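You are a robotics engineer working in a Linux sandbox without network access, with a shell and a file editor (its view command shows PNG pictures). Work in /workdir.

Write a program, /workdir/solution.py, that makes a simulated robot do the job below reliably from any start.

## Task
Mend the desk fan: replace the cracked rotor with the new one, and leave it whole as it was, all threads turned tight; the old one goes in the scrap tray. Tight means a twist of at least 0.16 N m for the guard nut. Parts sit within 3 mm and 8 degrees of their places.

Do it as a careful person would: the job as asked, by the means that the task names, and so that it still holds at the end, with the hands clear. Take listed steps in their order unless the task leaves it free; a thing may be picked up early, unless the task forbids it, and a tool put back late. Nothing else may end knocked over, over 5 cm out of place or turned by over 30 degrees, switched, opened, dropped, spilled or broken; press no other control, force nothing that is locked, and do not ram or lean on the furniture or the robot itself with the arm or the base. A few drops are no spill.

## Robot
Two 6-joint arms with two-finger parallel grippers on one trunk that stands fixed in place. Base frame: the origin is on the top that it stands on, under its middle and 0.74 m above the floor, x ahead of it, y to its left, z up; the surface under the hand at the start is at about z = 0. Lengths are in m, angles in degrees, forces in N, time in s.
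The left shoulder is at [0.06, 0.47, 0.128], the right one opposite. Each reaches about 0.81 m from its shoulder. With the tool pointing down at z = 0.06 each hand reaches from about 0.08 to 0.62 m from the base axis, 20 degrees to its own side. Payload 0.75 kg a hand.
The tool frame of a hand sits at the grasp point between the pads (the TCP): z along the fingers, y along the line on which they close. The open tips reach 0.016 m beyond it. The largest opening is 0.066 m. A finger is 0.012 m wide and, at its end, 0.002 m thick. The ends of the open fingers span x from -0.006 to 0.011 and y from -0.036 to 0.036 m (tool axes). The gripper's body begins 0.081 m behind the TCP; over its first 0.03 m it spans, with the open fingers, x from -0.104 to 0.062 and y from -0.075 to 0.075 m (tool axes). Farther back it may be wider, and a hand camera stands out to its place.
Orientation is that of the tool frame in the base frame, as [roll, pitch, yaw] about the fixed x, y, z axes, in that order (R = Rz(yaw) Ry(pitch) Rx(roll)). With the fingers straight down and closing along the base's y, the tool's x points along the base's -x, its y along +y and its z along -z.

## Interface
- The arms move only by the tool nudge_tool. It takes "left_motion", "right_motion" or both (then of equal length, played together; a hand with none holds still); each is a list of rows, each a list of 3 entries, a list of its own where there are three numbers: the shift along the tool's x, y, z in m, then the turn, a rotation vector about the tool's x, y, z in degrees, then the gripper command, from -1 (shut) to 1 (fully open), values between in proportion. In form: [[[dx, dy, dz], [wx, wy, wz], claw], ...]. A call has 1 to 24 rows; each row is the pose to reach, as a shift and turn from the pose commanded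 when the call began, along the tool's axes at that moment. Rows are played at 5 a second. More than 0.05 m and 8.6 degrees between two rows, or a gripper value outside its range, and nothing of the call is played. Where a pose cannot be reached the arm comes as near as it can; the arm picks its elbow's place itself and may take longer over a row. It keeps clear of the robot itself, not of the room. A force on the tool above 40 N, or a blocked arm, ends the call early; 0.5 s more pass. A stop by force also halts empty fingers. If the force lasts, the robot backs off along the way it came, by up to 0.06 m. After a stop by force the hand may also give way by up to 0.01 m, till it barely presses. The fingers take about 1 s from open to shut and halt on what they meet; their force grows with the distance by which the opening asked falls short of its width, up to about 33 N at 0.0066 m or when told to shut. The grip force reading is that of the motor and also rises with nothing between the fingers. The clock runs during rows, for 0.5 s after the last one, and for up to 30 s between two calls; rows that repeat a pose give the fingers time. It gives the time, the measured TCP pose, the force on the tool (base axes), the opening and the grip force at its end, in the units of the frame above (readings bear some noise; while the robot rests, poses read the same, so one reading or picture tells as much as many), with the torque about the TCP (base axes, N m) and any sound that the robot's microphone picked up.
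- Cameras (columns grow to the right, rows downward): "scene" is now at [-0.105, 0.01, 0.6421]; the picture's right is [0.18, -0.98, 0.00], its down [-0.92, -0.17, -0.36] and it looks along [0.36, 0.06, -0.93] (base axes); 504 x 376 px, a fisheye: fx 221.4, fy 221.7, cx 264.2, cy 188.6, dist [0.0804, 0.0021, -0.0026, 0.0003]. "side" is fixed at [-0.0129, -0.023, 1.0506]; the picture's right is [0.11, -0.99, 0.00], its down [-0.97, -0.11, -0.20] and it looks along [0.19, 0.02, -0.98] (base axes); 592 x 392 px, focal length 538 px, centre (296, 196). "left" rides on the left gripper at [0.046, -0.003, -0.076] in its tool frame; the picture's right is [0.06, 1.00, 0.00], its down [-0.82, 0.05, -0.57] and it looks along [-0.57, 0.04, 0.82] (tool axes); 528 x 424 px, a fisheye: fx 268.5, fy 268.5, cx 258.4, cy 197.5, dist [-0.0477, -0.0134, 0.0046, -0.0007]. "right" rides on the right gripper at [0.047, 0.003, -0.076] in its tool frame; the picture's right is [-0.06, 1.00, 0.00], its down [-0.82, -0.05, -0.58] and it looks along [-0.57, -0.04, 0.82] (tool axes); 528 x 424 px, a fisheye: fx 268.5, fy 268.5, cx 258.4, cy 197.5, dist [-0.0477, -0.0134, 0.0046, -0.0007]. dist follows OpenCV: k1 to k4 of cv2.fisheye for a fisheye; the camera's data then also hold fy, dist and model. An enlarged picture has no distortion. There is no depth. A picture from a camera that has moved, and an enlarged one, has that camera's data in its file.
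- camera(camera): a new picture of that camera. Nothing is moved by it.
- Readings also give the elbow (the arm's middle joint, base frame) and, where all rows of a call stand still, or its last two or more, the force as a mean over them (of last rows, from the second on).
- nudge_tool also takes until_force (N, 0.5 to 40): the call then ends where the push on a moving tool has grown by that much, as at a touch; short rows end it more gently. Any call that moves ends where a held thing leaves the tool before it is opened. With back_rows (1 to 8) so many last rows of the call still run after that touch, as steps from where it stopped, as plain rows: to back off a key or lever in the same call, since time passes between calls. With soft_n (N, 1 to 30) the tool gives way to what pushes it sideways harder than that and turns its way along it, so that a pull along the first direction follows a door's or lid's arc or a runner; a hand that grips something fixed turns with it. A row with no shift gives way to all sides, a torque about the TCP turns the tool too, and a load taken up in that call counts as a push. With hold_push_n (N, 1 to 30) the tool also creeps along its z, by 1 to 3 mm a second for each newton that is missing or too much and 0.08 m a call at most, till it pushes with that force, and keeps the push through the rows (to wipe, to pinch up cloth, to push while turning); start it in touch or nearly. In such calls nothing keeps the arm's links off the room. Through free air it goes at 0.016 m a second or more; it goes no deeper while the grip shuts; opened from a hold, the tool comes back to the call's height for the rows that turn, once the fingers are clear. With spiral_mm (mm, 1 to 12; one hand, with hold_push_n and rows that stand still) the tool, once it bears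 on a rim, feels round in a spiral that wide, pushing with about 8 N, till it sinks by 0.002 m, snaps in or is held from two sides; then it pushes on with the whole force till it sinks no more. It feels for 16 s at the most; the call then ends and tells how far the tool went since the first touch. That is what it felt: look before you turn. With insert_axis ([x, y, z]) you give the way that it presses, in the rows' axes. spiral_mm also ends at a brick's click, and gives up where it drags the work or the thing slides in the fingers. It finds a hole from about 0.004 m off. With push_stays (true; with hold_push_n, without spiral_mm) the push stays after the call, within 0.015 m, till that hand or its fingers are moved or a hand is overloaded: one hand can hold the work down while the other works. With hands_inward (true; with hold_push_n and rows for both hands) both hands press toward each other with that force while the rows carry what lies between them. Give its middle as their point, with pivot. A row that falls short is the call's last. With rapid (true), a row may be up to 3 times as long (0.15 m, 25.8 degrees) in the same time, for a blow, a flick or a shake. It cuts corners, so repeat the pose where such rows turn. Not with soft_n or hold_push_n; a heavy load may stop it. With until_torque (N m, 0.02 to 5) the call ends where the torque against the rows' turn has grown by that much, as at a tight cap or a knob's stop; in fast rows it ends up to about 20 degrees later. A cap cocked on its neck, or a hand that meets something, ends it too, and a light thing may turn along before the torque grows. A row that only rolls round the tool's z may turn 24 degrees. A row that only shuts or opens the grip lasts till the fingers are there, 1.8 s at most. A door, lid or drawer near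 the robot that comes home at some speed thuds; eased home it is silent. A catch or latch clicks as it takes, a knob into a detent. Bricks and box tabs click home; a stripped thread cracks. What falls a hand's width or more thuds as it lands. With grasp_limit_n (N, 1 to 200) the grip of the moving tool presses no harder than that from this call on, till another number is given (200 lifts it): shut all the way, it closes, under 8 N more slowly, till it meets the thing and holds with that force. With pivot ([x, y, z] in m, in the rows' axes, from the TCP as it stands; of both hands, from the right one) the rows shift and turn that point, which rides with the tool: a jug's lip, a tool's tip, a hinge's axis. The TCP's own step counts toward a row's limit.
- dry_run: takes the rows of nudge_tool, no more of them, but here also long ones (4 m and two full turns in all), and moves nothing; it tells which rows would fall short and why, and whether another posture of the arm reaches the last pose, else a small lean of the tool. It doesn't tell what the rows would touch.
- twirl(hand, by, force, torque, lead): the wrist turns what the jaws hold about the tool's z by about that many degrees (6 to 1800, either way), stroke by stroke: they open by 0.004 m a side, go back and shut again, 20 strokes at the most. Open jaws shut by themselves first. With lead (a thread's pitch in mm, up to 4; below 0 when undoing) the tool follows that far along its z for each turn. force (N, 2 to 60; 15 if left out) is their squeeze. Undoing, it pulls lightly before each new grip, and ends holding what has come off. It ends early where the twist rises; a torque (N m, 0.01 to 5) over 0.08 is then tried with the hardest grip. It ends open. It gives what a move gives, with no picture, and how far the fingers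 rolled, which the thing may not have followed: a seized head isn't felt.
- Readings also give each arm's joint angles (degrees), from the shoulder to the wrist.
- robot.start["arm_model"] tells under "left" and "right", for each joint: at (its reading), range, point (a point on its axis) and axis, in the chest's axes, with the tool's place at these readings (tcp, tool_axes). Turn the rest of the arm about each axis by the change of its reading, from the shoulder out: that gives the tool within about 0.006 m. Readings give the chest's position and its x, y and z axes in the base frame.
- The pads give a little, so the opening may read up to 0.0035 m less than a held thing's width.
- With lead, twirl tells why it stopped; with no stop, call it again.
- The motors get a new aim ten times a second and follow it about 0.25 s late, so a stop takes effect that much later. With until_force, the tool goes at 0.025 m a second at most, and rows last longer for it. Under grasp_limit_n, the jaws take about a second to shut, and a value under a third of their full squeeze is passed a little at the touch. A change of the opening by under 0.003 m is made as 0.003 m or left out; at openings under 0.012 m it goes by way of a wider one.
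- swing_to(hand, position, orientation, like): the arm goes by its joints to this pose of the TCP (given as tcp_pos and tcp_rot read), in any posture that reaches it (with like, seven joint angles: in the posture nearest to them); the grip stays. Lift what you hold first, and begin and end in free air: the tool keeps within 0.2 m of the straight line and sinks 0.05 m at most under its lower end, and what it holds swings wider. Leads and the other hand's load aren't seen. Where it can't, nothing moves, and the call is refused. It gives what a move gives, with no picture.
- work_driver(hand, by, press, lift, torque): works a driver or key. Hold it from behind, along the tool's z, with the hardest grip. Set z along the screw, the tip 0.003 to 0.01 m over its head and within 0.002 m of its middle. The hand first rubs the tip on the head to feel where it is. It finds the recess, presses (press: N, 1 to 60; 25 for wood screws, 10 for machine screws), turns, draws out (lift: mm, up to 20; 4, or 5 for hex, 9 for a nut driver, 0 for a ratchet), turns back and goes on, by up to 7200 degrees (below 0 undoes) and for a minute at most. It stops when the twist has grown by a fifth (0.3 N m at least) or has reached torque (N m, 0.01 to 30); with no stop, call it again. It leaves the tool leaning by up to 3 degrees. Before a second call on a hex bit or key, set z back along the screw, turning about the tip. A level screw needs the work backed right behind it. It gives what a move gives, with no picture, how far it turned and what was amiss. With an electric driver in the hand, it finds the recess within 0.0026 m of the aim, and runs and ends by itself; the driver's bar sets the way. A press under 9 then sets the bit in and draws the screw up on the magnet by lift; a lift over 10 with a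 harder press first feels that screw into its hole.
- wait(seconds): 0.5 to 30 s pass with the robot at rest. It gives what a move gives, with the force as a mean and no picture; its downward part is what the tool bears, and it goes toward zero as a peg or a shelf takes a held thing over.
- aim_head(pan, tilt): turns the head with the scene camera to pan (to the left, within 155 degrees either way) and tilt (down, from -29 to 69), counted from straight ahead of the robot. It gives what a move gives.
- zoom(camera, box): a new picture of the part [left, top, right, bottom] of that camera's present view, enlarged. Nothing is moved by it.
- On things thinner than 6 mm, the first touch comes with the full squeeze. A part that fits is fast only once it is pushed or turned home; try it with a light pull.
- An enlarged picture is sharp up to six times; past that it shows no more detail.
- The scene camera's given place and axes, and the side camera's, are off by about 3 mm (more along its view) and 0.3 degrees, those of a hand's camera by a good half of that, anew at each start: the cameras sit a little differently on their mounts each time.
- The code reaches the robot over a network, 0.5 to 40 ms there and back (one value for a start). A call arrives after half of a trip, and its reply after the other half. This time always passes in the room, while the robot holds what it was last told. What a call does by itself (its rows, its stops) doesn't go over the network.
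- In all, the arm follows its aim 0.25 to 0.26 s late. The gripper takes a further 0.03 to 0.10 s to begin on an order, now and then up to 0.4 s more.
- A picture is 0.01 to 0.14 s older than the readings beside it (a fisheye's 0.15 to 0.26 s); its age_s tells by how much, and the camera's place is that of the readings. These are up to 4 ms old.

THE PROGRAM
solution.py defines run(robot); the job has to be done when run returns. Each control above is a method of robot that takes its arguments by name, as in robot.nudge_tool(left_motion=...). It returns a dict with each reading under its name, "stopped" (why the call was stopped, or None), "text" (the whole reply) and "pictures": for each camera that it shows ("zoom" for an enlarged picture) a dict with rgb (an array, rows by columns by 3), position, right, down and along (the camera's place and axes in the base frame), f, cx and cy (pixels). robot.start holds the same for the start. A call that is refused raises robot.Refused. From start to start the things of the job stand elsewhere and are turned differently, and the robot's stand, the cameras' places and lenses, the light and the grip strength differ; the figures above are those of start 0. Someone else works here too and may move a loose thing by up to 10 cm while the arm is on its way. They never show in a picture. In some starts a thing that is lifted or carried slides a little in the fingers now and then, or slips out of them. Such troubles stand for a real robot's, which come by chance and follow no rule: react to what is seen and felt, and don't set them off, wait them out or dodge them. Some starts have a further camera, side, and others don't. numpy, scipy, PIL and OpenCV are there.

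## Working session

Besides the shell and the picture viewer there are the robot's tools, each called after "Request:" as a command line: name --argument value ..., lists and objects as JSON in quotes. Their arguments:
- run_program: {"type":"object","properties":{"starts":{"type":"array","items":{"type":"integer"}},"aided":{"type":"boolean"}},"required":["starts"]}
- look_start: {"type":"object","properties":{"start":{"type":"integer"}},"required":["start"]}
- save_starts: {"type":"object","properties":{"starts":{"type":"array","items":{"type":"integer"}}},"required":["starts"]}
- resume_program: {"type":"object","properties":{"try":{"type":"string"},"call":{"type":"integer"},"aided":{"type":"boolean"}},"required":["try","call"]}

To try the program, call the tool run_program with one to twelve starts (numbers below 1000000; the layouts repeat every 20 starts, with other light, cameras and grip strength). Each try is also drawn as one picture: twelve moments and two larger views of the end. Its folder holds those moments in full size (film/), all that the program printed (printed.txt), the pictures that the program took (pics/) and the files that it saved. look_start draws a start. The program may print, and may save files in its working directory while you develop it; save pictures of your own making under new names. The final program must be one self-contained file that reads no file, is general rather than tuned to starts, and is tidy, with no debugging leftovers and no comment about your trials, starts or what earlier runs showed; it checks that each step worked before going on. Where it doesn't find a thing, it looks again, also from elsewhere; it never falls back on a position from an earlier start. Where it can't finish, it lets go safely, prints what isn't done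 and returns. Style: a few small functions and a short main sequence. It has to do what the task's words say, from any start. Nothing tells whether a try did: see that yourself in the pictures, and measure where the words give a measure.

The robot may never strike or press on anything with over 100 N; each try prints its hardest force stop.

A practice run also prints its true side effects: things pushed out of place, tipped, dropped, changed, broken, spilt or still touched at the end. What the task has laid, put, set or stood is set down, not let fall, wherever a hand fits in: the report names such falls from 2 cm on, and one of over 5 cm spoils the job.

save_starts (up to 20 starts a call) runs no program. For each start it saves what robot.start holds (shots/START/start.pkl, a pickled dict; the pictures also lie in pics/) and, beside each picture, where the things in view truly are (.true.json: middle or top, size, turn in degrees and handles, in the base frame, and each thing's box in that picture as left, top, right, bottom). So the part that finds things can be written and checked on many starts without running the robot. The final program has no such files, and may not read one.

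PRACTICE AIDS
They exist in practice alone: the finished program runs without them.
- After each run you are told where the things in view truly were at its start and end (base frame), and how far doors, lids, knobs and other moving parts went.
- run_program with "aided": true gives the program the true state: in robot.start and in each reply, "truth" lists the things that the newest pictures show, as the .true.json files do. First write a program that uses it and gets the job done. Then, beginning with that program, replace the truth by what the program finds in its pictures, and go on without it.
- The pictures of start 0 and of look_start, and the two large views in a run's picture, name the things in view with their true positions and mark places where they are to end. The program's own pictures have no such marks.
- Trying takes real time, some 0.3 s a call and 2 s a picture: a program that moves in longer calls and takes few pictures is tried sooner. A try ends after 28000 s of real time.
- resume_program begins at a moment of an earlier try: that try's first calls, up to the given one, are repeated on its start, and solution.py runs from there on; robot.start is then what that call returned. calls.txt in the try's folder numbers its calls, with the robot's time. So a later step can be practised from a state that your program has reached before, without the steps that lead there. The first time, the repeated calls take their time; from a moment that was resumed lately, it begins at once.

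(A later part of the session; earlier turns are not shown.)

```bash
cd /workdir && cat src/1_geometry.py src/2_vision.py
```

```text
"""Mends a desk fan: nuts and guard off, cracked rotor to the scrap tray, new rotor on, guard and nuts back.

Poses are 4 x 4 matrices in the base frame; lengths are in m, angles in degrees. The fan's frame has its origin in
the top face of the seated guard and its x axis through the two studs. Parts are found by colour with the scene
camera and measured by fitting their outlines. The arms read a little off, so each hand measures a part again with
its own camera, close up, before it touches it.
"""
from collections import namedtuple

import cv2
import numpy as np
from numpy.linalg import inv, norm
from scipy.spatial.transform import Rotation


class Trouble(Exception):
    """A step did not work out."""


# ---------------------------------------------------------------- Poses

UP = np.array([0.0, 0.0, 1.0])


def turn(vector):
    return Rotation.from_rotvec(vector, degrees=True).as_matrix()


def turn_of(rotation):
    return Rotation.from_matrix(rotation).as_rotvec(degrees=True)


def pose(position=(0, 0, 0), rotation=np.eye(3)):
    T = np.eye(4)
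    T[:3, :3], T[:3, 3] = rotation, position
    return T


def spin(yaw):
    return pose(rotation=turn(UP * yaw))


def above(T, height):
    return pose(UP * height) @ T


def apply(T, points):
    return np.asarray(points) @ T[:3, :3].T + T[:3, 3]


def moved(T, step):
    return pose(T[:3, 3] + step[:3], turn(step[3:]) @ T[:3, :3])


def offset(T, start):
    """The shift and turn, in base axes, that lead from start to T."""
    return np.r_[T[:3, 3] - start[:3, 3], turn_of(T[:3, :3] @ start[:3, :3].T)]


def bearing(vector):
    return np.degrees(np.arctan2(vector[1], vector[0]))


def wrapped(angle, period=360):
    return (angle + period / 2) % period - period / 2


def apart(A, B):
    return norm(A[:2, 3] - B[:2, 3])


def tilt_of(T):
    return np.degrees(np.arccos(np.clip(T[2, 2], -1, 1)))


def hand_down(yaw, lean=0.0):
    """A tool that points down, with its camera opposite to yaw and leaning back to that side."""
    return spin(yaw) @ pose(rotation=turn([0, 180 - lean, 0]))


# ---------------------------------------------------------------- Pictures

GREY, YELLOW, BLUE, PALE, BRIGHT, RED, DARK = range(7)


def tones(r, g, b):
    """A map for each of these colours, one below the other, that drops by about 1 where that colour ends."""
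    grey = 0.6 * np.min([r, g, b], 0) - np.max([r, g, b], 0)
    return np.vstack([grey / 45, (np.minimum(r, g) - b) / 72, (b - g) / 35, (r + g) / 100, (r + g + b) / 150, (r - g) / 40, -g / 70])


def is_mat(r, g, b):
    return (g > 1.2 * r) & (g > 40) & (b < 1.13 * g) & (b > 0.75 * g)


class View:
    """A picture with its camera, white-balanced on the mat; hand is the one that carries the camera."""

    def __init__(self, picture, hand=None, gain=None):
        self.eye = np.array(picture['position'])
        self.axes = np.array([picture['right'], picture['down'], picture['along']])
        self.focal = np.array([picture['f'], picture.get('fy', picture['f'])])
        self.centre = np.array([picture['cx'], picture['cy']])
        self.fisheye = picture['dist'] if picture.get('model') == 'fisheye' else None
        self.hand = hand
        if hand:
            self.tool, self.opening = hand.at, hand.opening
            self.eye = apply(hand.true_from_read, self.eye) + hand.at[:3, :3] @ hand.camera_error
            self.axes = self.axes @ hand.true_from_read[:3, :3].T
        rgb = picture['rgb'].astype(np.float32)
        if gain is None:
            mat = rgb[is_mat(*rgb.transpose(2, 0, 1))]
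            gain = [105, 165, 160] / np.median(mat, 0) if len(mat) > 500 else np.ones(3)
        self.gain = gain
        self.rgb = (rgb * gain).astype(np.float32)
        self.tones = tones(*cv2.split(self.rgb))
        self.size = np.array(rgb.shape[1::-1])

    def bent(self, angle):
        return angle * np.polyval([*self.fisheye[::-1], 1], angle**2)

    def pixels(self, points):
        q = (np.asarray(points) - self.eye) @ self.axes.T
        if self.fisheye is None:
            return self.centre + self.focal * q[..., :2] / np.maximum(q[..., 2:], 1e-6)
        r = norm(q[..., :2], axis=-1, keepdims=True) + 1e-12
        return self.centre + self.focal * q[..., :2] / r * self.bent(np.arctan2(r, q[..., 2:]))

    def sample(self, pixels, colours):
        """The tones of these colours at these pixels."""
        u, v = cv2.split(np.clip(pixels, 0, self.size - 1).astype(np.float32))
        return cv2.remap(self.tones, u, v + np.float32(self.size[1] * colours), cv2.INTER_LINEAR)

    def shows(self, points):
        """Which points are in the picture and not behind the fingers."""
        uv = self.pixels(points)
        inside = np.all((uv > 4) & (uv < self.size - 5), -1)
        if not self.hand:
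            return inside
        if self.fisheye is not None:
            inside &= norm(uv - self.centre, axis=-1) < 0.93 * self.focal[0]
        eye = apply(inv(self.tool), self.eye)
        ray = apply(inv(self.tool), points) - eye
        slope = ray / np.maximum(-ray[..., :1], 1e-6)
        front, back = eye + slope * (eye[0] - 0.006), eye + slope * (eye[0] + 0.009)
        outside = np.maximum(np.abs(front[..., 1]) - self.opening / 2, 0)
        finger = (np.abs(back[..., 1]) > self.opening / 2 - 0.002) & (front[..., 2] < np.maximum(0.025 - 0.8 * outside, -0.005))
        return inside & ~finger & (front[..., 2] > -0.062)


CELL = 0.003
TABLE = np.stack(np.meshgrid(np.arange(-0.12, 0.68, CELL), np.arange(-0.56, 0.56, CELL), [0.0], indexing='ij'), -1)[:, :, 0]


def distances(point):
    return norm(TABLE[..., :2] - point[:2], axis=-1)


def plan_view(view, colour, level):
    """Where that colour is seen on a level plane, as a mask over TABLE."""
    points = TABLE + UP * level
    plan = cv2.remap(view.rgb, view.pixels(points).astype(np.float32), None, cv2.INTER_LINEAR)
    return (colour(*cv2.split(plan)) & view.shows(points)).astype(np.uint8)


def patches(view, part):
    """The middles of the clearest patches that have the part's colour and about its size."""
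    mask, width = plan_view(view, part.colour, part.level).astype(np.float32), part.size / CELL
    score = cv2.GaussianBlur(mask, (0, 0), width / 3) - cv2.GaussianBlur(mask, (0, 0), width / 1.5)
    peaks = (score == cv2.dilate(score, np.ones((int(width) | 1,) * 2))) & (score > 0.07)
    return TABLE[peaks][np.argsort(-score[peaks])[:6], :2]


# ---------------------------------------------------------------- Outlines of the parts
# An outline is a table of edge points: position, tangent, outward direction and the colour inside.

STUD = 0.09


def edge_table(points, tangents, outward, colour):
    return np.hstack([points, *(np.zeros((len(points), 1)) + c for c in (tangents, outward, colour))])


def circle(radius, z, colour, count, side=1):
    a = (np.arange(count) + 0.5) * 2 * np.pi / count
    outward = np.stack([np.cos(a), np.sin(a), 0 * a], 1)
    return edge_table(outward * radius + UP * z, np.cross(UP, outward), side * outward, colour)


def line(a, b, outward, colour, count):
    a, along = np.array(a), np.subtract(b, a)
    return edge_table(a + np.outer((np.arange(count) + 0.5) / count, along), along / norm(along), outward, colour)


def facing(edges, eye):
    return np.sum(edges[:, 6:9] * (eye - edges[:, :3]), 1) > 0


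def slab(edges, thickness, eye, bevel=0.0):
    """The silhouette of a plate with these top edges: of a side that faces the eye, the lower edge shows."""
    edges = edges.copy()
    edges[:, 2] -= np.where(facing(edges, eye), thickness - bevel, bevel)
    side = np.cross(edges[:, 3:6], eye - edges[:, :3])
    side *= np.sign(np.sum(side * edges[:, 6:9], 1, keepdims=True)) / norm(side, axis=1, keepdims=True)
    edges[:, :3] += bevel * (side - edges[:, 6:9])
    return edges


def lugs(z, colour):
    ends = [line((0.1022 * s, -0.01, z), (0.1022 * s, 0.01, z), (s, 0, 0), colour, 7) for s in (-1, 1)]
    sides = [line((0.081 * s, 0.0119 * t, z), (0.1 * s, 0.0119 * t, z), (0, t, 0), colour, 7) for s in (-1, 1) for t in (-1, 1)]
    return np.vstack(ends + sides)


def nut_edges(eye):
    return slab(circle(0.01305, 0.015, YELLOW, 48), 0.01, eye)


def guard_edges(eye):
    rim = circle(0.075, 0, GREY, 120)
    return slab(np.vstack([rim[np.abs(rim[:, 1]) > 0.016], circle(0.0704, 0, GREY, 100, -1), lugs(0, GREY)]), 0.004, eye)


def housing_edges(eye):
    rim, inner = circle(0.0753, -0.004, BLUE, 120), circle(0.0716, -0.004, BRIGHT, 100, -1)
    rim[facing(rim, eye), 9:] = BRIGHT
    return np.vstack([rim[np.abs(rim[:, 1]) > 0.016], inner[facing(inner, eye)], slab(lugs(-0.004, BLUE), 0.008, eye, 0.0015)])


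def blade_edges():
    """The three blades' borders, from knots of radius (mm), angle and height (mm)."""
    knots = np.array([(20, -27.6, 0.6), (34, -28.7, 0.6), (48, -27, 0.7), (61.5, -21.4, 0.9), (64.4, 12, 6),
                      (64.3, 43, 10.1), (57.3, 73.3, 13.8), (45, 62.5, 13.3), (33, 54.4, 13.3), (20, 48.2, 13)])
    borders = []
    for first, t in ((0, np.linspace(0.2, 0.85, 9)), (3, np.linspace(0.15, 0.97, 22)), (6, np.linspace(0.05, 0.75, 9))):
        curve = np.polyfit(np.linspace(0, 1, 4), knots[first:first + 4], 3)[::-1]
        r, a, z = np.polynomial.polynomial.polyval([t, t + 0.001], curve)
        for b in np.radians([a, a + 120, a + 240]):
            p, q = np.stack([r * np.cos(b), r * np.sin(b), z], -1) / 1000
            along = (q - p) / norm(q - p, axis=1, keepdims=True)
            borders.append(edge_table(p, along, np.cross(along, UP), PALE))
    return np.vstack(borders)


def tray_edges(eye):
    sides = [(turn(UP * a)[:, 0], turn(UP * a)[:, 1]) for a in (0, 90, 180, 270)]
    rim = [line(0.088 * n - 0.07 * t + 0.03 * UP, 0.088 * n + 0.07 * t + 0.03 * UP, n, RED, 20) for n, t in sides]
    return slab(np.vstack(rim), 0.03, eye)


def hidden(edges, eye, disc, radius):
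    """Which edge points lie behind a disc with that pose."""
    a, b = apply(inv(disc), eye), apply(inv(disc), edges[:, :3])
    return (norm(a + (b - a) * a[2] / (a[2] - b[:, 2:]), axis=1) < radius) & (b[:, 2] < 0)


def rotor_edges(eye):
    return BLADES[~hidden(BLADES, eye, pose(UP * 0.028), 0.019)]


BLADES = blade_edges()
FINGERS = np.vstack([line(np.multiply(a, (1, s, 1)), np.multiply(b, (1, s, 1)), np.multiply(outward, (1, s, 1)), DARK, count)
                     for s in (-1, 1) for a, b, outward, count in (
                         ((-0.0013, 0.033, 0.0135), (-0.0111, 0.033, -0.043), (0, -1, 0), 14),
                         ((0.0, 0.033, 0.0163), (0.007, 0.033, 0.0163), (0, -1, 0), 5),
                         ((0.0096, 0.0352, 0.014), (0.017, 0.043, -0.016), (1, 0, 0), 12))])

# A part shows in a plan view as a patch of some colour, level and size, whose middle is within slack of its own.
# period is that of its symmetry (0 if round), rest the height of its origin when it stands on the mat, grip the
# height of the TCP over that origin, and width what the fingers read on it.
Part = namedtuple('Part', 'name edges colour level size slack period rest grip width', defaults=(0.0, 0.0, 0.0))
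NUT = Part('nut', nut_edges, lambda r, g, b: (r > b + 55) & (g > b + 40) & (b < 0.6 * r),
           0.012, 0.026, 0.012, 0, 0.0, 0.0225, 0.0246)
GUARD = Part('guard', guard_edges, lambda r, g, b: (g < 140) & (g < r + 42) & (r < g + 15) & (b < g + 15),
             0.006, 0.15, 0.02, 180, 0.004, 0.020, 0.0344)
NEW_ROTOR = Part('new rotor', rotor_edges, lambda r, g, b: (r > 165) & (np.abs(r - b) < 35),
                 0.01, 0.125, 0.02, 120, 0.0, 0.0335, 0.0324)
OLD_ROTOR = NEW_ROTOR._replace(name='cracked rotor', colour=lambda r, g, b: (r > b + 30) & (g > b + 15) & (b > 0.5 * r))
HOUSING = Part('fan', housing_edges, lambda r, g, b: (b > g + 15) | (g < r + 42) & (r < g + 35) & (b < 160),
               0.08, 0.17, 0.035, 180, 0.099)
COVERED_FAN = HOUSING._replace(edges=guard_edges)
TRAY = Part('scrap tray', tray_edges, lambda r, g, b: r > g + 50, 0.02, 0.2, 0.025, 90)


def behind(part, disc, radius):
    """The part without the edges that a disc hides; disc is its pose in the part's frame."""
    def edges(eye):
        table = part.edges(eye)
        return table[~hidden(table, eye, disc, radius)]
    return part._replace(edges=edges)


def about(part, x):
    """The part with its origin moved to the stud at x."""
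    stud = np.r_[x, np.zeros(9)]
    return part._replace(edges=lambda eye: part.edges(eye + stud[:3]) - stud)


def with_nut(part, x):
    """The part with a nut on the stud at x."""
    rest, nut = behind(part, pose((x, 0, 0.01)), 0.017), about(NUT, -x)
    return part._replace(edges=lambda eye: np.vstack([rest.edges(eye), nut.edges(eye)]))


# ---------------------------------------------------------------- Fitting outlines to a picture

FAIR, GOOD = 0.42, 0.55  # the share of an outline that has to fit: where the part is expected, and where it is sought


def seen_edges(view, T, outline):
    """The visible edge points, with their pixels and their outward normals in the picture."""
    edges = outline(apply(inv(T), view.eye))
    edges = edges[view.shows(apply(T, edges[:, :3]))]
    uv, along, out = (view.pixels(apply(T, edges[:, :3] + 1e-4 * d)) for d in (0, edges[:, 3:6], edges[:, 6:9]))
    normals = (along - uv)[:, ::-1] * [1, -1] / (norm(along - uv, axis=1, keepdims=True) + 1e-12)
    return edges, uv, normals * np.sign(np.sum(normals * (out - uv), 1, keepdims=True))


def nearest_steps(view, uv, normals, colours, reach):
    """How far along each normal the expected colour step lies (px), and how strong it is."""
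    steps = np.arange(-reach - 1.5, reach + 1.6, 0.5)
    across, along = uv[:, None] + normals[:, None] * steps[:, None], (normals[:, ::-1] * [1, -1])[:, None]
    profile = sum(view.sample(across + s * along, colours) for s in (-1, 0, 1)) / 3
    drop, steps = profile[:, :-4] - profile[:, 4:], steps[2:-2]
    peak = (drop[:, 1:-1] >= drop[:, :-2]) & (drop[:, 1:-1] > drop[:, 2:])
    best = 1 + np.argmax(np.minimum(drop[:, 1:-1], 1.5) * peak * (1 - 0.4 * (steps[1:-1] / reach)**2), 1)
    rows = np.arange(len(uv))
    a, b, c = (drop[rows, best + i] for i in (-1, 0, 1))
    return steps[best] + 0.25 * (a - c) / np.minimum(a - 2 * b + c, -1e-6), b * peak[rows, best - 1]


def refine(view, T, outline, spread, prior, reaches=(8, 6, 4, 3, 2, 2)):
    """The pose near T whose outline fits best, held to prior within spread, and which of its edge points fit."""
    trust = 1 / np.asarray(spread)**2
    for reach in reaches:
        edges, uv, normals = seen_edges(view, T, outline)
        if len(edges) < 12:
            return T, np.zeros(1)
        shift, strength = nearest_steps(view, uv, normals, edges[:, 9:], reach)
        J = np.stack([np.sum((view.pixels(apply(moved(T, step), edges[:, :3])) - uv) * normals, 1) / step.sum()
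                      for step in np.diag([1e-4] * 3 + [0.05] * 3)], 1)
        x = np.zeros(6)
        for scale in np.geomspace(reach, max(0.5, reach / 4), 6):
            weight = np.clip(2 * strength - 0.3, 0, 1) / (1 + ((shift - J @ x) / scale)**2)**2
            x = np.linalg.solve(J.T * weight @ J + np.diag(trust), J.T * weight @ shift - trust * offset(T, prior))
        T = moved(T, x)
    DEBUG.update(uv=uv, n=normals, shift=shift, miss=shift - J @ x, strength=strength, edges=edges, sd=np.sqrt(np.diag(inv(J.T * weight @ J + np.diag(trust)))))  #DEV
    return T, (np.abs(shift - J @ x) < 1) & (strength > 0.25)


def best_shift(view, T, outline, span):
    """The level shift of T, up to span, that lays its outline best on the picture: (score, pose)."""
    edges, _, normals = seen_edges(view, T, outline)
    if len(edges) < 12:
        return -1.0, T
    every = 1 + len(edges) // 120
    edges, normals = edges[::every], normals[::every]
    steps = np.linspace(-span, span, 1 + 2 * int(np.ceil(span * view.focal[0] / (3 * norm(T[:3, 3] - view.eye)))))
    shifts = np.stack(np.meshgrid(steps, steps, [0.0]), -1).reshape(-1, 3)
    uv = view.pixels(apply(T, edges[:, :3]) + shifts[:, None])
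    contrast = view.sample(uv - 2 * normals, edges[:, 9]) - view.sample(uv + 2 * normals, edges[:, 9])
    scores = np.clip(contrast, -0.5, 1).sum(1) * every
    return scores.max(), pose(shifts[scores.argmax()]) @ T


def fit(view, part, guess, span, yaw_span=0, rise=0.006, tilt=3.0):
    """The part's pose within about span, yaw_span, rise and tilt of guess, and the quality of the fit (0 to 1)."""
    yaws = np.arange(-yaw_span, yaw_span + 1, 6) if part.period else [0]
    spread, fits = [span, span, rise] + ([tilt, tilt, 4] if part.period else [0.1] * 3), []
    for z in np.linspace(-rise, rise, 3 if rise < 0.008 else 7):
        starts = sorted((best_shift(view, above(guess, z) @ spin(yaw), part.edges, span) for yaw in yaws), key=lambda s: -s[0])
        fits += [refine(view, T, part.edges, spread, pose(guess[:3, 3], T[:3, :3])) for _, T in starts[:4]]
    log_fit(view, part, guess, fits, spread)  #DEV
    T, fitting = max(fits, key=lambda found: found[1].sum())
    return T, fitting.mean()
```

```bash
cd /workdir && cat src/3_hand.py src/4_bench.py
```

```text
# ---------------------------------------------------------------- Arms

STIFFNESS = np.array([150, 150, 250, 50, 80, 13])  # of the joints, in N m a radian
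OPEN, WRIST, ARM = 0.066, 0.2, 0.606  # the widest opening, TCP to wrist, and wrist to shoulder at full stretch
LOW, HIGH = 0.19, 0.33  # the heights at which a hand travels: over the fan, and over what stands behind it
NEAREST = 0.3  # the least distance from the shoulder at which it does so
WOUND, ROLL_AXIS = 166, np.array([0.0014, 0, 0])  # how far the wrist rolls either way, and about which point of the tool
SAG, MOST_BIAS = np.array([0, 0, 0.004, 0, 0, 0]), np.array([0.007, 0.007, 0.007, 2, 2, 2])


def camera_pose(picture):
    axes = np.array([picture['right'], picture['down'], picture['along']]).T
    return pose(picture['position'], Rotation.from_matrix(axes).as_matrix())


def between(A, B, step=0.035):
    x = offset(B, A)
    count = int(max(1, np.ceil(norm(x[:3]) / step), np.ceil(norm(x[3:]) / 8)))
    return [moved(A, x * i / count) for i in range(1, count + 1)]


def play(paths, **options):
    """Moves the hands along their paths, in step; False where the torque that was asked for stopped them."""
    hand = next(iter(paths))
    for i in range(0, len(paths[hand]), 24):
        rows = {h.side + '_motion': [h.row(T) for T in path[i:i + 24]] for h, path in paths.items()}
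        reply = hand.robot.nudge_tool(**rows, **options)
        stopped = reply['stopped'] or 'out of reach' * ('out of reach' in reply['text'])
        for h in (hand, hand.other):
            h.read(reply)
            if 'force' in stopped or stopped and h in paths:
                h.aim = h.at
            elif h in paths:
                h.aim = paths[h][i:i + 24][-1]
        if 'torque' in stopped:
            return False
        if stopped:
            raise Trouble(stopped)
    return True


class Hand:
    """An arm with its gripper and camera. at is the tool's pose and aim the one commanded, both without the tilt
    by which the readings are off. load is the part that it carries, held that part's pose in the tool frame, and
    put where it last stood each part. Nothing tall stands nearer than free_ahead."""

    def __init__(self, robot, side):
        self.robot, self.side, self.other = robot, side, None
        self.model = robot.start['arm_model'][side]
        self.shoulder = np.add(self.model['point'][1], robot.start['chest position'])
        self.inward = -np.sign(self.shoulder[1])
        self.tilt, self.bias, self.claw, self.heard = np.zeros(3), SAG, 1.0, set()
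        self.load, self.held, self.put, self.free_ahead = None, np.eye(4), {}, 0.0
        self.read(robot.start)
        self.aim = self.at
        picture = robot.start['pictures'][side]
        self.mount = inv(camera_pose(picture)) @ self.at
        fingers, fitting = refine(View(picture), self.at, lambda eye: FINGERS, [0.003] * 3 + [0.05] * 3, self.at, (14, 10, 6, 4, 3, 2))
        self.camera_error = -(inv(self.at) @ fingers)[:3, 3] * (fitting.mean() > 0.6)
        log(side, 'camera error', f1(self.camera_error * 1000), 'q %.2f' % fitting.mean())  #DEV

    def read(self, reply):
        position, angles, torque, self.joints, self.opening = (
            reply[f'{self.side}_{key}'] for key in ('tcp_pos', 'tcp_rot', 'wrist_torque', 'joint angles', 'opening'))
        T = pose(position, Rotation.from_euler('xyz', angles, degrees=True).as_matrix())
        self.at, self.twist = self.as_read(T, -1), -T[:3, 2] @ torque
        self.wound = self.inward * self.joints[6]
        self.heard |= {sound for sound in ('pop', 'snap') if sound in reply['text']}
        self.force = np.array(reply[self.side + '_force'])  #DEV

    def row(self, T):
        step = inv(self.as_read(self.aim)) @ self.as_read(T)
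        return [step[:3, 3].tolist(), turn_of(step[:3, :3]).tolist(), self.claw]

    def sync(self):
        """Parks, and commands that pose outright, since all rows count from the commanded one."""
        self.park()
        T = self.as_read(self.aim)
        angles = Rotation.from_matrix(T[:3, :3]).as_euler('xyz', degrees=True)
        self.read(self.robot.swing_to(hand=self.side, position=T[:3, 3].tolist(), orientation=angles.tolist(), like=self.joints))

    # Poses

    def heading(self, T):
        return bearing(T[:3, 3] - self.shoulder)

    def reach(self, T):
        return norm(T[:2, 3] - self.shoulder[:2])

    def as_read(self, T, sign=1):
        """A pose of the tool as the arm reads it; sign -1 leads back."""
        return moved(T, np.r_[0, 0, 0, sign * turn(UP * self.heading(T)) @ self.tilt])

    def set_tilt(self, tilt):
        aim, at, self.tilt = self.as_read(self.aim), self.as_read(self.at), tilt
        self.aim, self.at = self.as_read(aim, -1), self.as_read(at, -1)
        log('  tilt', self.side, f1(self.tilt))  #DEV

    def level_by(self, T):
        """Learns the tilt of the readings from the measured pose of a level part; gives that pose without it."""
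        seen = inv(self.at) @ T
        self.set_tilt(self.tilt + turn(-UP * self.heading(self.at)) @ np.degrees(np.cross(UP, T[:3, 2])))
        return self.at @ seen

    def facing(self, T, rolls=(0, 45, -45, 90, -90, 150, -150)):
        """The pose T of the load, turned about its own axis so that the wrist comes to stand at the first of these
        rolls that suits the arm."""
        poses = [T @ spin(self.heading(T) - roll - bearing(-(T @ inv(self.held))[:, 0])) for roll in rolls]
        return next((P for P in poses if self.at_ease(above(P @ inv(self.held), 0.025))), poses[0])

    def raised(self, T, degrees):
        """T swung up about the shoulder."""
        axis = np.cross(T[:3, 3] - self.shoulder, UP)
        return pose(self.shoulder, turn(axis * degrees / norm(axis))) @ pose(-self.shoulder) @ T

    def at_ease(self, T):
        """Whether at T the arm is not stretched out, not folded back toward the wall, and not bent too far at the wrist."""
        T = self.as_read(T)
        wrist = (apply(T, -WRIST * UP) - self.shoulder) / ARM
        rise, fold = np.degrees([np.arcsin(wrist[2] / norm(wrist)), np.arccos(min(norm(wrist), 1))])
        forearm = turn(UP * bearing(wrist)) @ turn([0, fold - rise, 0])[:, 0]
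        return fold > 15 and rise + fold < 92 and forearm @ T[:3, 2] > np.cos(np.radians(119))

    def within_reach(self, T):
        """T, leaning toward the shoulder or away from it as far as the arm asks."""
        axis = np.cross(T[:3, 3] - self.shoulder, UP)
        leans = (moved(T, np.r_[0, 0, 0, axis * lean / norm(axis)]) for lean in sorted(range(-60, 60), key=abs))
        return next(filter(self.at_ease, leans), T)

    def pushing(self, T, force):
        """The command beyond T at which the soft joints push down with that force."""
        F, axes, points = np.eye(4), [], []
        for i in (0, 1, 3, 4, 5, 6):
            axes.append(F[:3, :3] @ self.model['axis'][i])
            points.append(apply(F, self.model['point'][i]))
            F = pose(points[-1], turn(axes[-1] * (self.joints[i] - self.model['at'][i]))) @ pose(-points[-1]) @ F
        levers = np.cross(axes, apply(F, self.model['tcp']) - np.array(points))
        give = -force * levers[:, 2] / STIFFNESS
        return moved(T, np.r_[give @ levers, np.degrees(give @ axes)])

    # Moves

    def follow(self, poses, step=0.035):
        """Goes straight from pose to pose, and comes to rest."""
        play({self: [T for A, B in zip([self.aim] + poses, poses) for T in between(A, B, step)] + poses[-1:]})

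    def travel(self, T):
        """Takes the load, or the empty tool, to T: up, round the shoulder and down."""
        T = self.within_reach(T @ inv(self.held))
        a, b = (np.r_[self.heading(P), max(self.reach(P), NEAREST), turn_of(hand_down(self.heading(P))[:3, :3].T @ P[:3, :3])]
                for P in (self.aim, T))
        count = int(np.ceil(max(abs(b[0] - a[0]) / 3.5 + norm(b[2:] - a[2:]) / 8, abs(b[1] - a[1]) / 0.03, 1)))
        way = [self.aloft(heading, reach, 0) @ pose(rotation=turn(twist)) for heading, reach, *twist in np.linspace(a, b, count + 1)]
        ahead = max(P[0, 3] for P in way) + 0.05 + (self.load.size / 2 if self.load else 0)
        height = max(self.aim[2, 3], T[2, 3], LOW if ahead < self.free_ahead else HIGH)
        self.follow([self.within_reach(above(P, height)) for P in way] + [T])

    def aloft(self, heading, reach, height, lean=0):
        return pose((*self.shoulder[:2], height)) @ spin(heading) @ pose((reach, 0, 0)) @ hand_down(0, lean)

    def lookout(self, heading, reach, lean=0):
        """Goes to a high pose; heading counts toward the other arm."""
        T = self.within_reach(self.aloft(self.inward * heading, reach, HIGH, lean))
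        if norm(T - self.aim) > 0.001:
            self.travel(T @ self.held)

    def park(self):
        self.lookout(12, NEAREST)

    def settle(self, T, within=0.001):
        """Brings the load, or the empty tool, to T. It comes from above, so that the shoulder's play is always
        taken up the same way, and learns how far off the arm comes to rest."""
        T = self.within_reach(T @ inv(self.held))
        for _ in range(6):
            miss = offset(T, self.at)
            if norm(miss[:2]) < within and abs(miss[2]) < max(within, 0.002) and norm(miss[3:]) < 1.5:
                break
            arc = [self.raised(moved(T, self.bias), a) for a in (3.5, 2, 1, 0.5, 0.2, 0, 0)]
            play({self: between(self.aim, arc[0]) + arc})
            self.bias = SAG + np.clip(self.bias - SAG + 0.7 * offset(T, self.at), -MOST_BIAS, MOST_BIAS)
        log('  settle', _, f1(offset(T, self.at) * K6), 'bias', f1(self.bias * K6))  #DEV
        if norm(offset(T, self.at)[:3]) > within + 0.004:
            self.bias = SAG
            raise Trouble(f'the {self.side} hand is blocked')

    def touch_down(self, stalls=2):
        """Sinks by small steps until the tool stalls that often in a row; at first from the shoulder alone, which
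        keeps it on its line."""
        heights = [self.at[2, 3]]
        for step in range(16):
            self.follow([self.raised(self.aim, np.degrees(-0.004 / self.reach(self.at))) if step < 3 else above(self.aim, -0.004)])
            heights.append(self.at[2, 3])
            log('    sink', f1([1000 * (heights[-2] - heights[-1])]), f1(self.at[:3, 3] * 1000), self.force)  #DEV
            if len(heights) > stalls and heights[-1 - stalls] - heights[-1] < 0.0012 * stalls:
                return
        raise Trouble(f'the {self.load.name} finds nothing to stand on')

    def lift(self, height):
        """Swings up from the shoulder until the tool has risen that far."""
        goal = self.at[2, 3] + height
        for _ in range(12):
            missing = goal - self.at[2, 3]
            if missing > 0:
                self.follow([self.raised(self.aim, np.degrees((missing + 0.003) / self.reach(self.at)))], 0.008)

    def relax(self):
        """Takes back whatever the tool presses with."""
        self.follow([moved(self.at, self.bias)], 0.01)

    def roll(self, degrees, rate=22, pitch=0.0, **options):
        count = int(np.ceil(abs(degrees) / rate)) or 1
        return play({self: [self.aim @ pose(UP * pitch * a / 360, turn(UP * a)) for a in np.linspace(0, degrees, count + 1)[1:]]}, **options)

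    def spread(self, opening):
        self.claw = float(np.clip(2 * opening / OPEN - 1, -1, 1))
        play({self: [self.aim] * 2})

    def shut(self, width):
        self.spread(0)
        if abs(self.opening - width) > 0.003:
            raise Trouble(f'the {self.side} fingers hold {self.opening:.4f} m, not {width} m')

    def carry(self, part, T):
        self.load, self.held = part, inv(self.at) @ T

    def unload(self):
        self.load, self.held = None, np.eye(4)

    def release(self):
        """Opens the fingers and draws them back."""
        self.relax()
        self.unload()
        if self.claw == -1:
            self.spread(self.opening + 0.014)
        self.lift(0.004)
        self.follow([self.aim @ pose(-UP * 0.035)], 0.01)

    # Sight

    def look(self):
        picture = self.robot.camera(camera=self.side)['pictures'][self.side]
        read = camera_pose(picture) @ self.mount
        self.at = self.as_read(read, -1)
        self.true_from_read = self.at @ inv(read)
        return View(picture, self)

    def check_load(self):
        """Measures anew how the load sits in the fingers, where it may slide and tip; gives the picture."""
        view = self.look()
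        if not self.load:
            return view
        T, quality = None, 0.0
        for tip in (0, 12, -12, 24, -24):
            if quality < 0.65:
                guess = self.at @ pose(UP * 0.01, turn([0, tip, 0])) @ pose(-UP * 0.01) @ self.held
                T, quality = max((T, quality), fit(view, self.load, guess, 0.008, 6, 0.005, 6), key=lambda found: found[1])
        if quality < FAIR:
            raise Trouble(f'the {self.load.name} has slipped')
        self.held = inv(self.at) @ T
        return view

    def measure(self, part, guess, span=0.006, yaw_span=0, rise=0.004, tilt=1.0, least=FAIR):
        """The pose of a part that lies near guess, as this arm finds it."""
        view = self.check_load()
        if self.load and self.load is not GUARD:
            part = behind(part, inv(guess) @ self.at @ self.held @ pose(UP * 0.009), self.load.size / 2 + 0.004)
        T, quality = fit(view, part, guess, span, yaw_span, rise, tilt)
        if quality < least:
            raise Trouble(f'the {part.name} is not where it was')
        return T
# ---------------------------------------------------------------- The bench as a whole

NUT_ROOM, GUARD_ROOM = 0.06, 0.11


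class Bench:
    """The two hands, where the things were last seen, and how far the work has got."""

    def __init__(self, robot):
        self.robot = robot
        self.hands = self.left, self.right = Hand(robot, 'left'), Hand(robot, 'right')
        self.left.other, self.right.other = self.right, self.left
        self.fan = None
        self.on_fan = {'guard', 'cracked rotor', -STUD, STUD}
        self.undone = {-STUD: 0, STUD: 0}

    def outline(self):
        """The fan as it looks now."""
        part = COVERED_FAN if 'guard' in self.on_fan else HOUSING
        for x in self.on_fan & {-STUD, STUD}:
            part = with_nut(part, x)
        return part

    def nearer_hand(self, T):
        return min(self.hands, key=lambda hand: hand.reach(T))

    def park(self):
        for hand in self.hands:
            hand.park()

    def sync(self):
        for hand in self.hands:
            hand.sync()

    def scene(self, pan=0, tilt=62):
        self.robot.aim_head(pan=pan, tilt=tilt)
        return View(self.robot.camera(camera='scene')['pictures']['scene'])

    def views(self):
        """Ever more pictures of the bench: from the head, then from the free hands."""
        self.park()
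        for pan in (0, -35, 35):
            yield self.scene(pan)
        for hand in self.hands:
            if not hand.load:
                for heading, reach in ((30, 0.33), (60, 0.4), (85, 0.34)):
                    hand.lookout(heading, reach, 10)
                    yield hand.look()
                hand.park()

    def enlarged(self, view, T, radius):
        half = int(np.clip(view.focal[0] * radius / norm(T[:3, 3] - view.eye), 44, 150))
        u, v = np.clip(view.pixels(T[:3, 3]), half, view.size - half).astype(int).tolist()
        reply = self.robot.zoom(camera=view.hand.side if view.hand else 'scene', box=[u - half, v - half, u + half, v + half])
        return View(reply['pictures']['zoom'], view.hand, view.gain)

    def find(self, part, near=None):
        """The pose of a part on the bench; of several, the one nearest to near."""
        for view in self.views():
            guesses = [pose((*xy, part.rest)) @ spin(-90) for xy in patches(view, part)]
            if near is not None:
                guesses = sorted([near] + guesses, key=lambda T: apart(T, near))
            for guess in guesses:
                if view.shows(apply(guess, circle(part.size / 2, 0, DARK, 20)[:, :3])).mean() < 0.9:
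                    continue
                span = part.slack
                T, quality = fit(self.enlarged(view, guess, 0.11 + span), part, guess, span, part.period // 2, 0.004, 1)
                if quality > GOOD:
                    if view.hand:
                        view.hand.park()
                    return pose((*T[:2, 3], part.rest)) @ spin(bearing(T[:, 0]))
        raise Trouble(f'the {part.name} is not to be seen')

    def find_fan(self):
        fan = self.find(self.outline(), self.fan)
        along = [0, -1, 0, 0] if self.fan is None else self.fan[:, 0]
        self.fan = fan if fan[:, 0] @ along > 0 else fan @ spin(180)

    def free_spot(self, hand, radius):
        """A pose on the mat with that much room round it, handy for the hand and well clear of tall things. A spot
        for a nut leaves room for the guard."""
        mat = cv2.morphologyEx(plan_view(self.scene(), is_mat, 0), cv2.MORPH_CLOSE, np.ones((3, 3)))
        to_things, to_back = (cv2.distanceTransform(np.ascontiguousarray(m), cv2.DIST_L2, 5) * CELL
                              for m in (mat, np.maximum.accumulate(mat[::-1])[::-1]))
        self.left.free_ahead = self.right.free_ahead = TABLE[(to_back == 0) & (np.abs(TABLE[..., 1]) < 0.33), 0].min(initial=0.6)
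        log('  free ahead %.3f' % hand.free_ahead)  #DEV
        to_fan, to_pole = distances(self.fan[:, 3]), distances(np.zeros(2))
        for hand, radius in ((self.nearer_hand(self.fan), GUARD_ROOM), (hand, radius))[radius == GUARD_ROOM:]:
            reach = distances(hand.shoulder)
            margin = np.min([to_things - radius, to_back - 0.15, to_fan - 0.215, to_pole - 0.18, reach - 0.28, 0.5 - reach], 0)
            best = np.unravel_index(np.argmax(np.minimum(margin, 0.01) - 0.02 * (to_pole + to_fan)), margin.shape)
            to_things = np.minimum(to_things, distances(TABLE[best]) - radius + 0.02)
            log('  spot', f1(TABLE[best] * 1000), 'margin %.3f' % margin[best])  #DEV
        if margin[best] < -0.025:
            raise Trouble('there is no room on the mat')
        return pose(TABLE[best])
```

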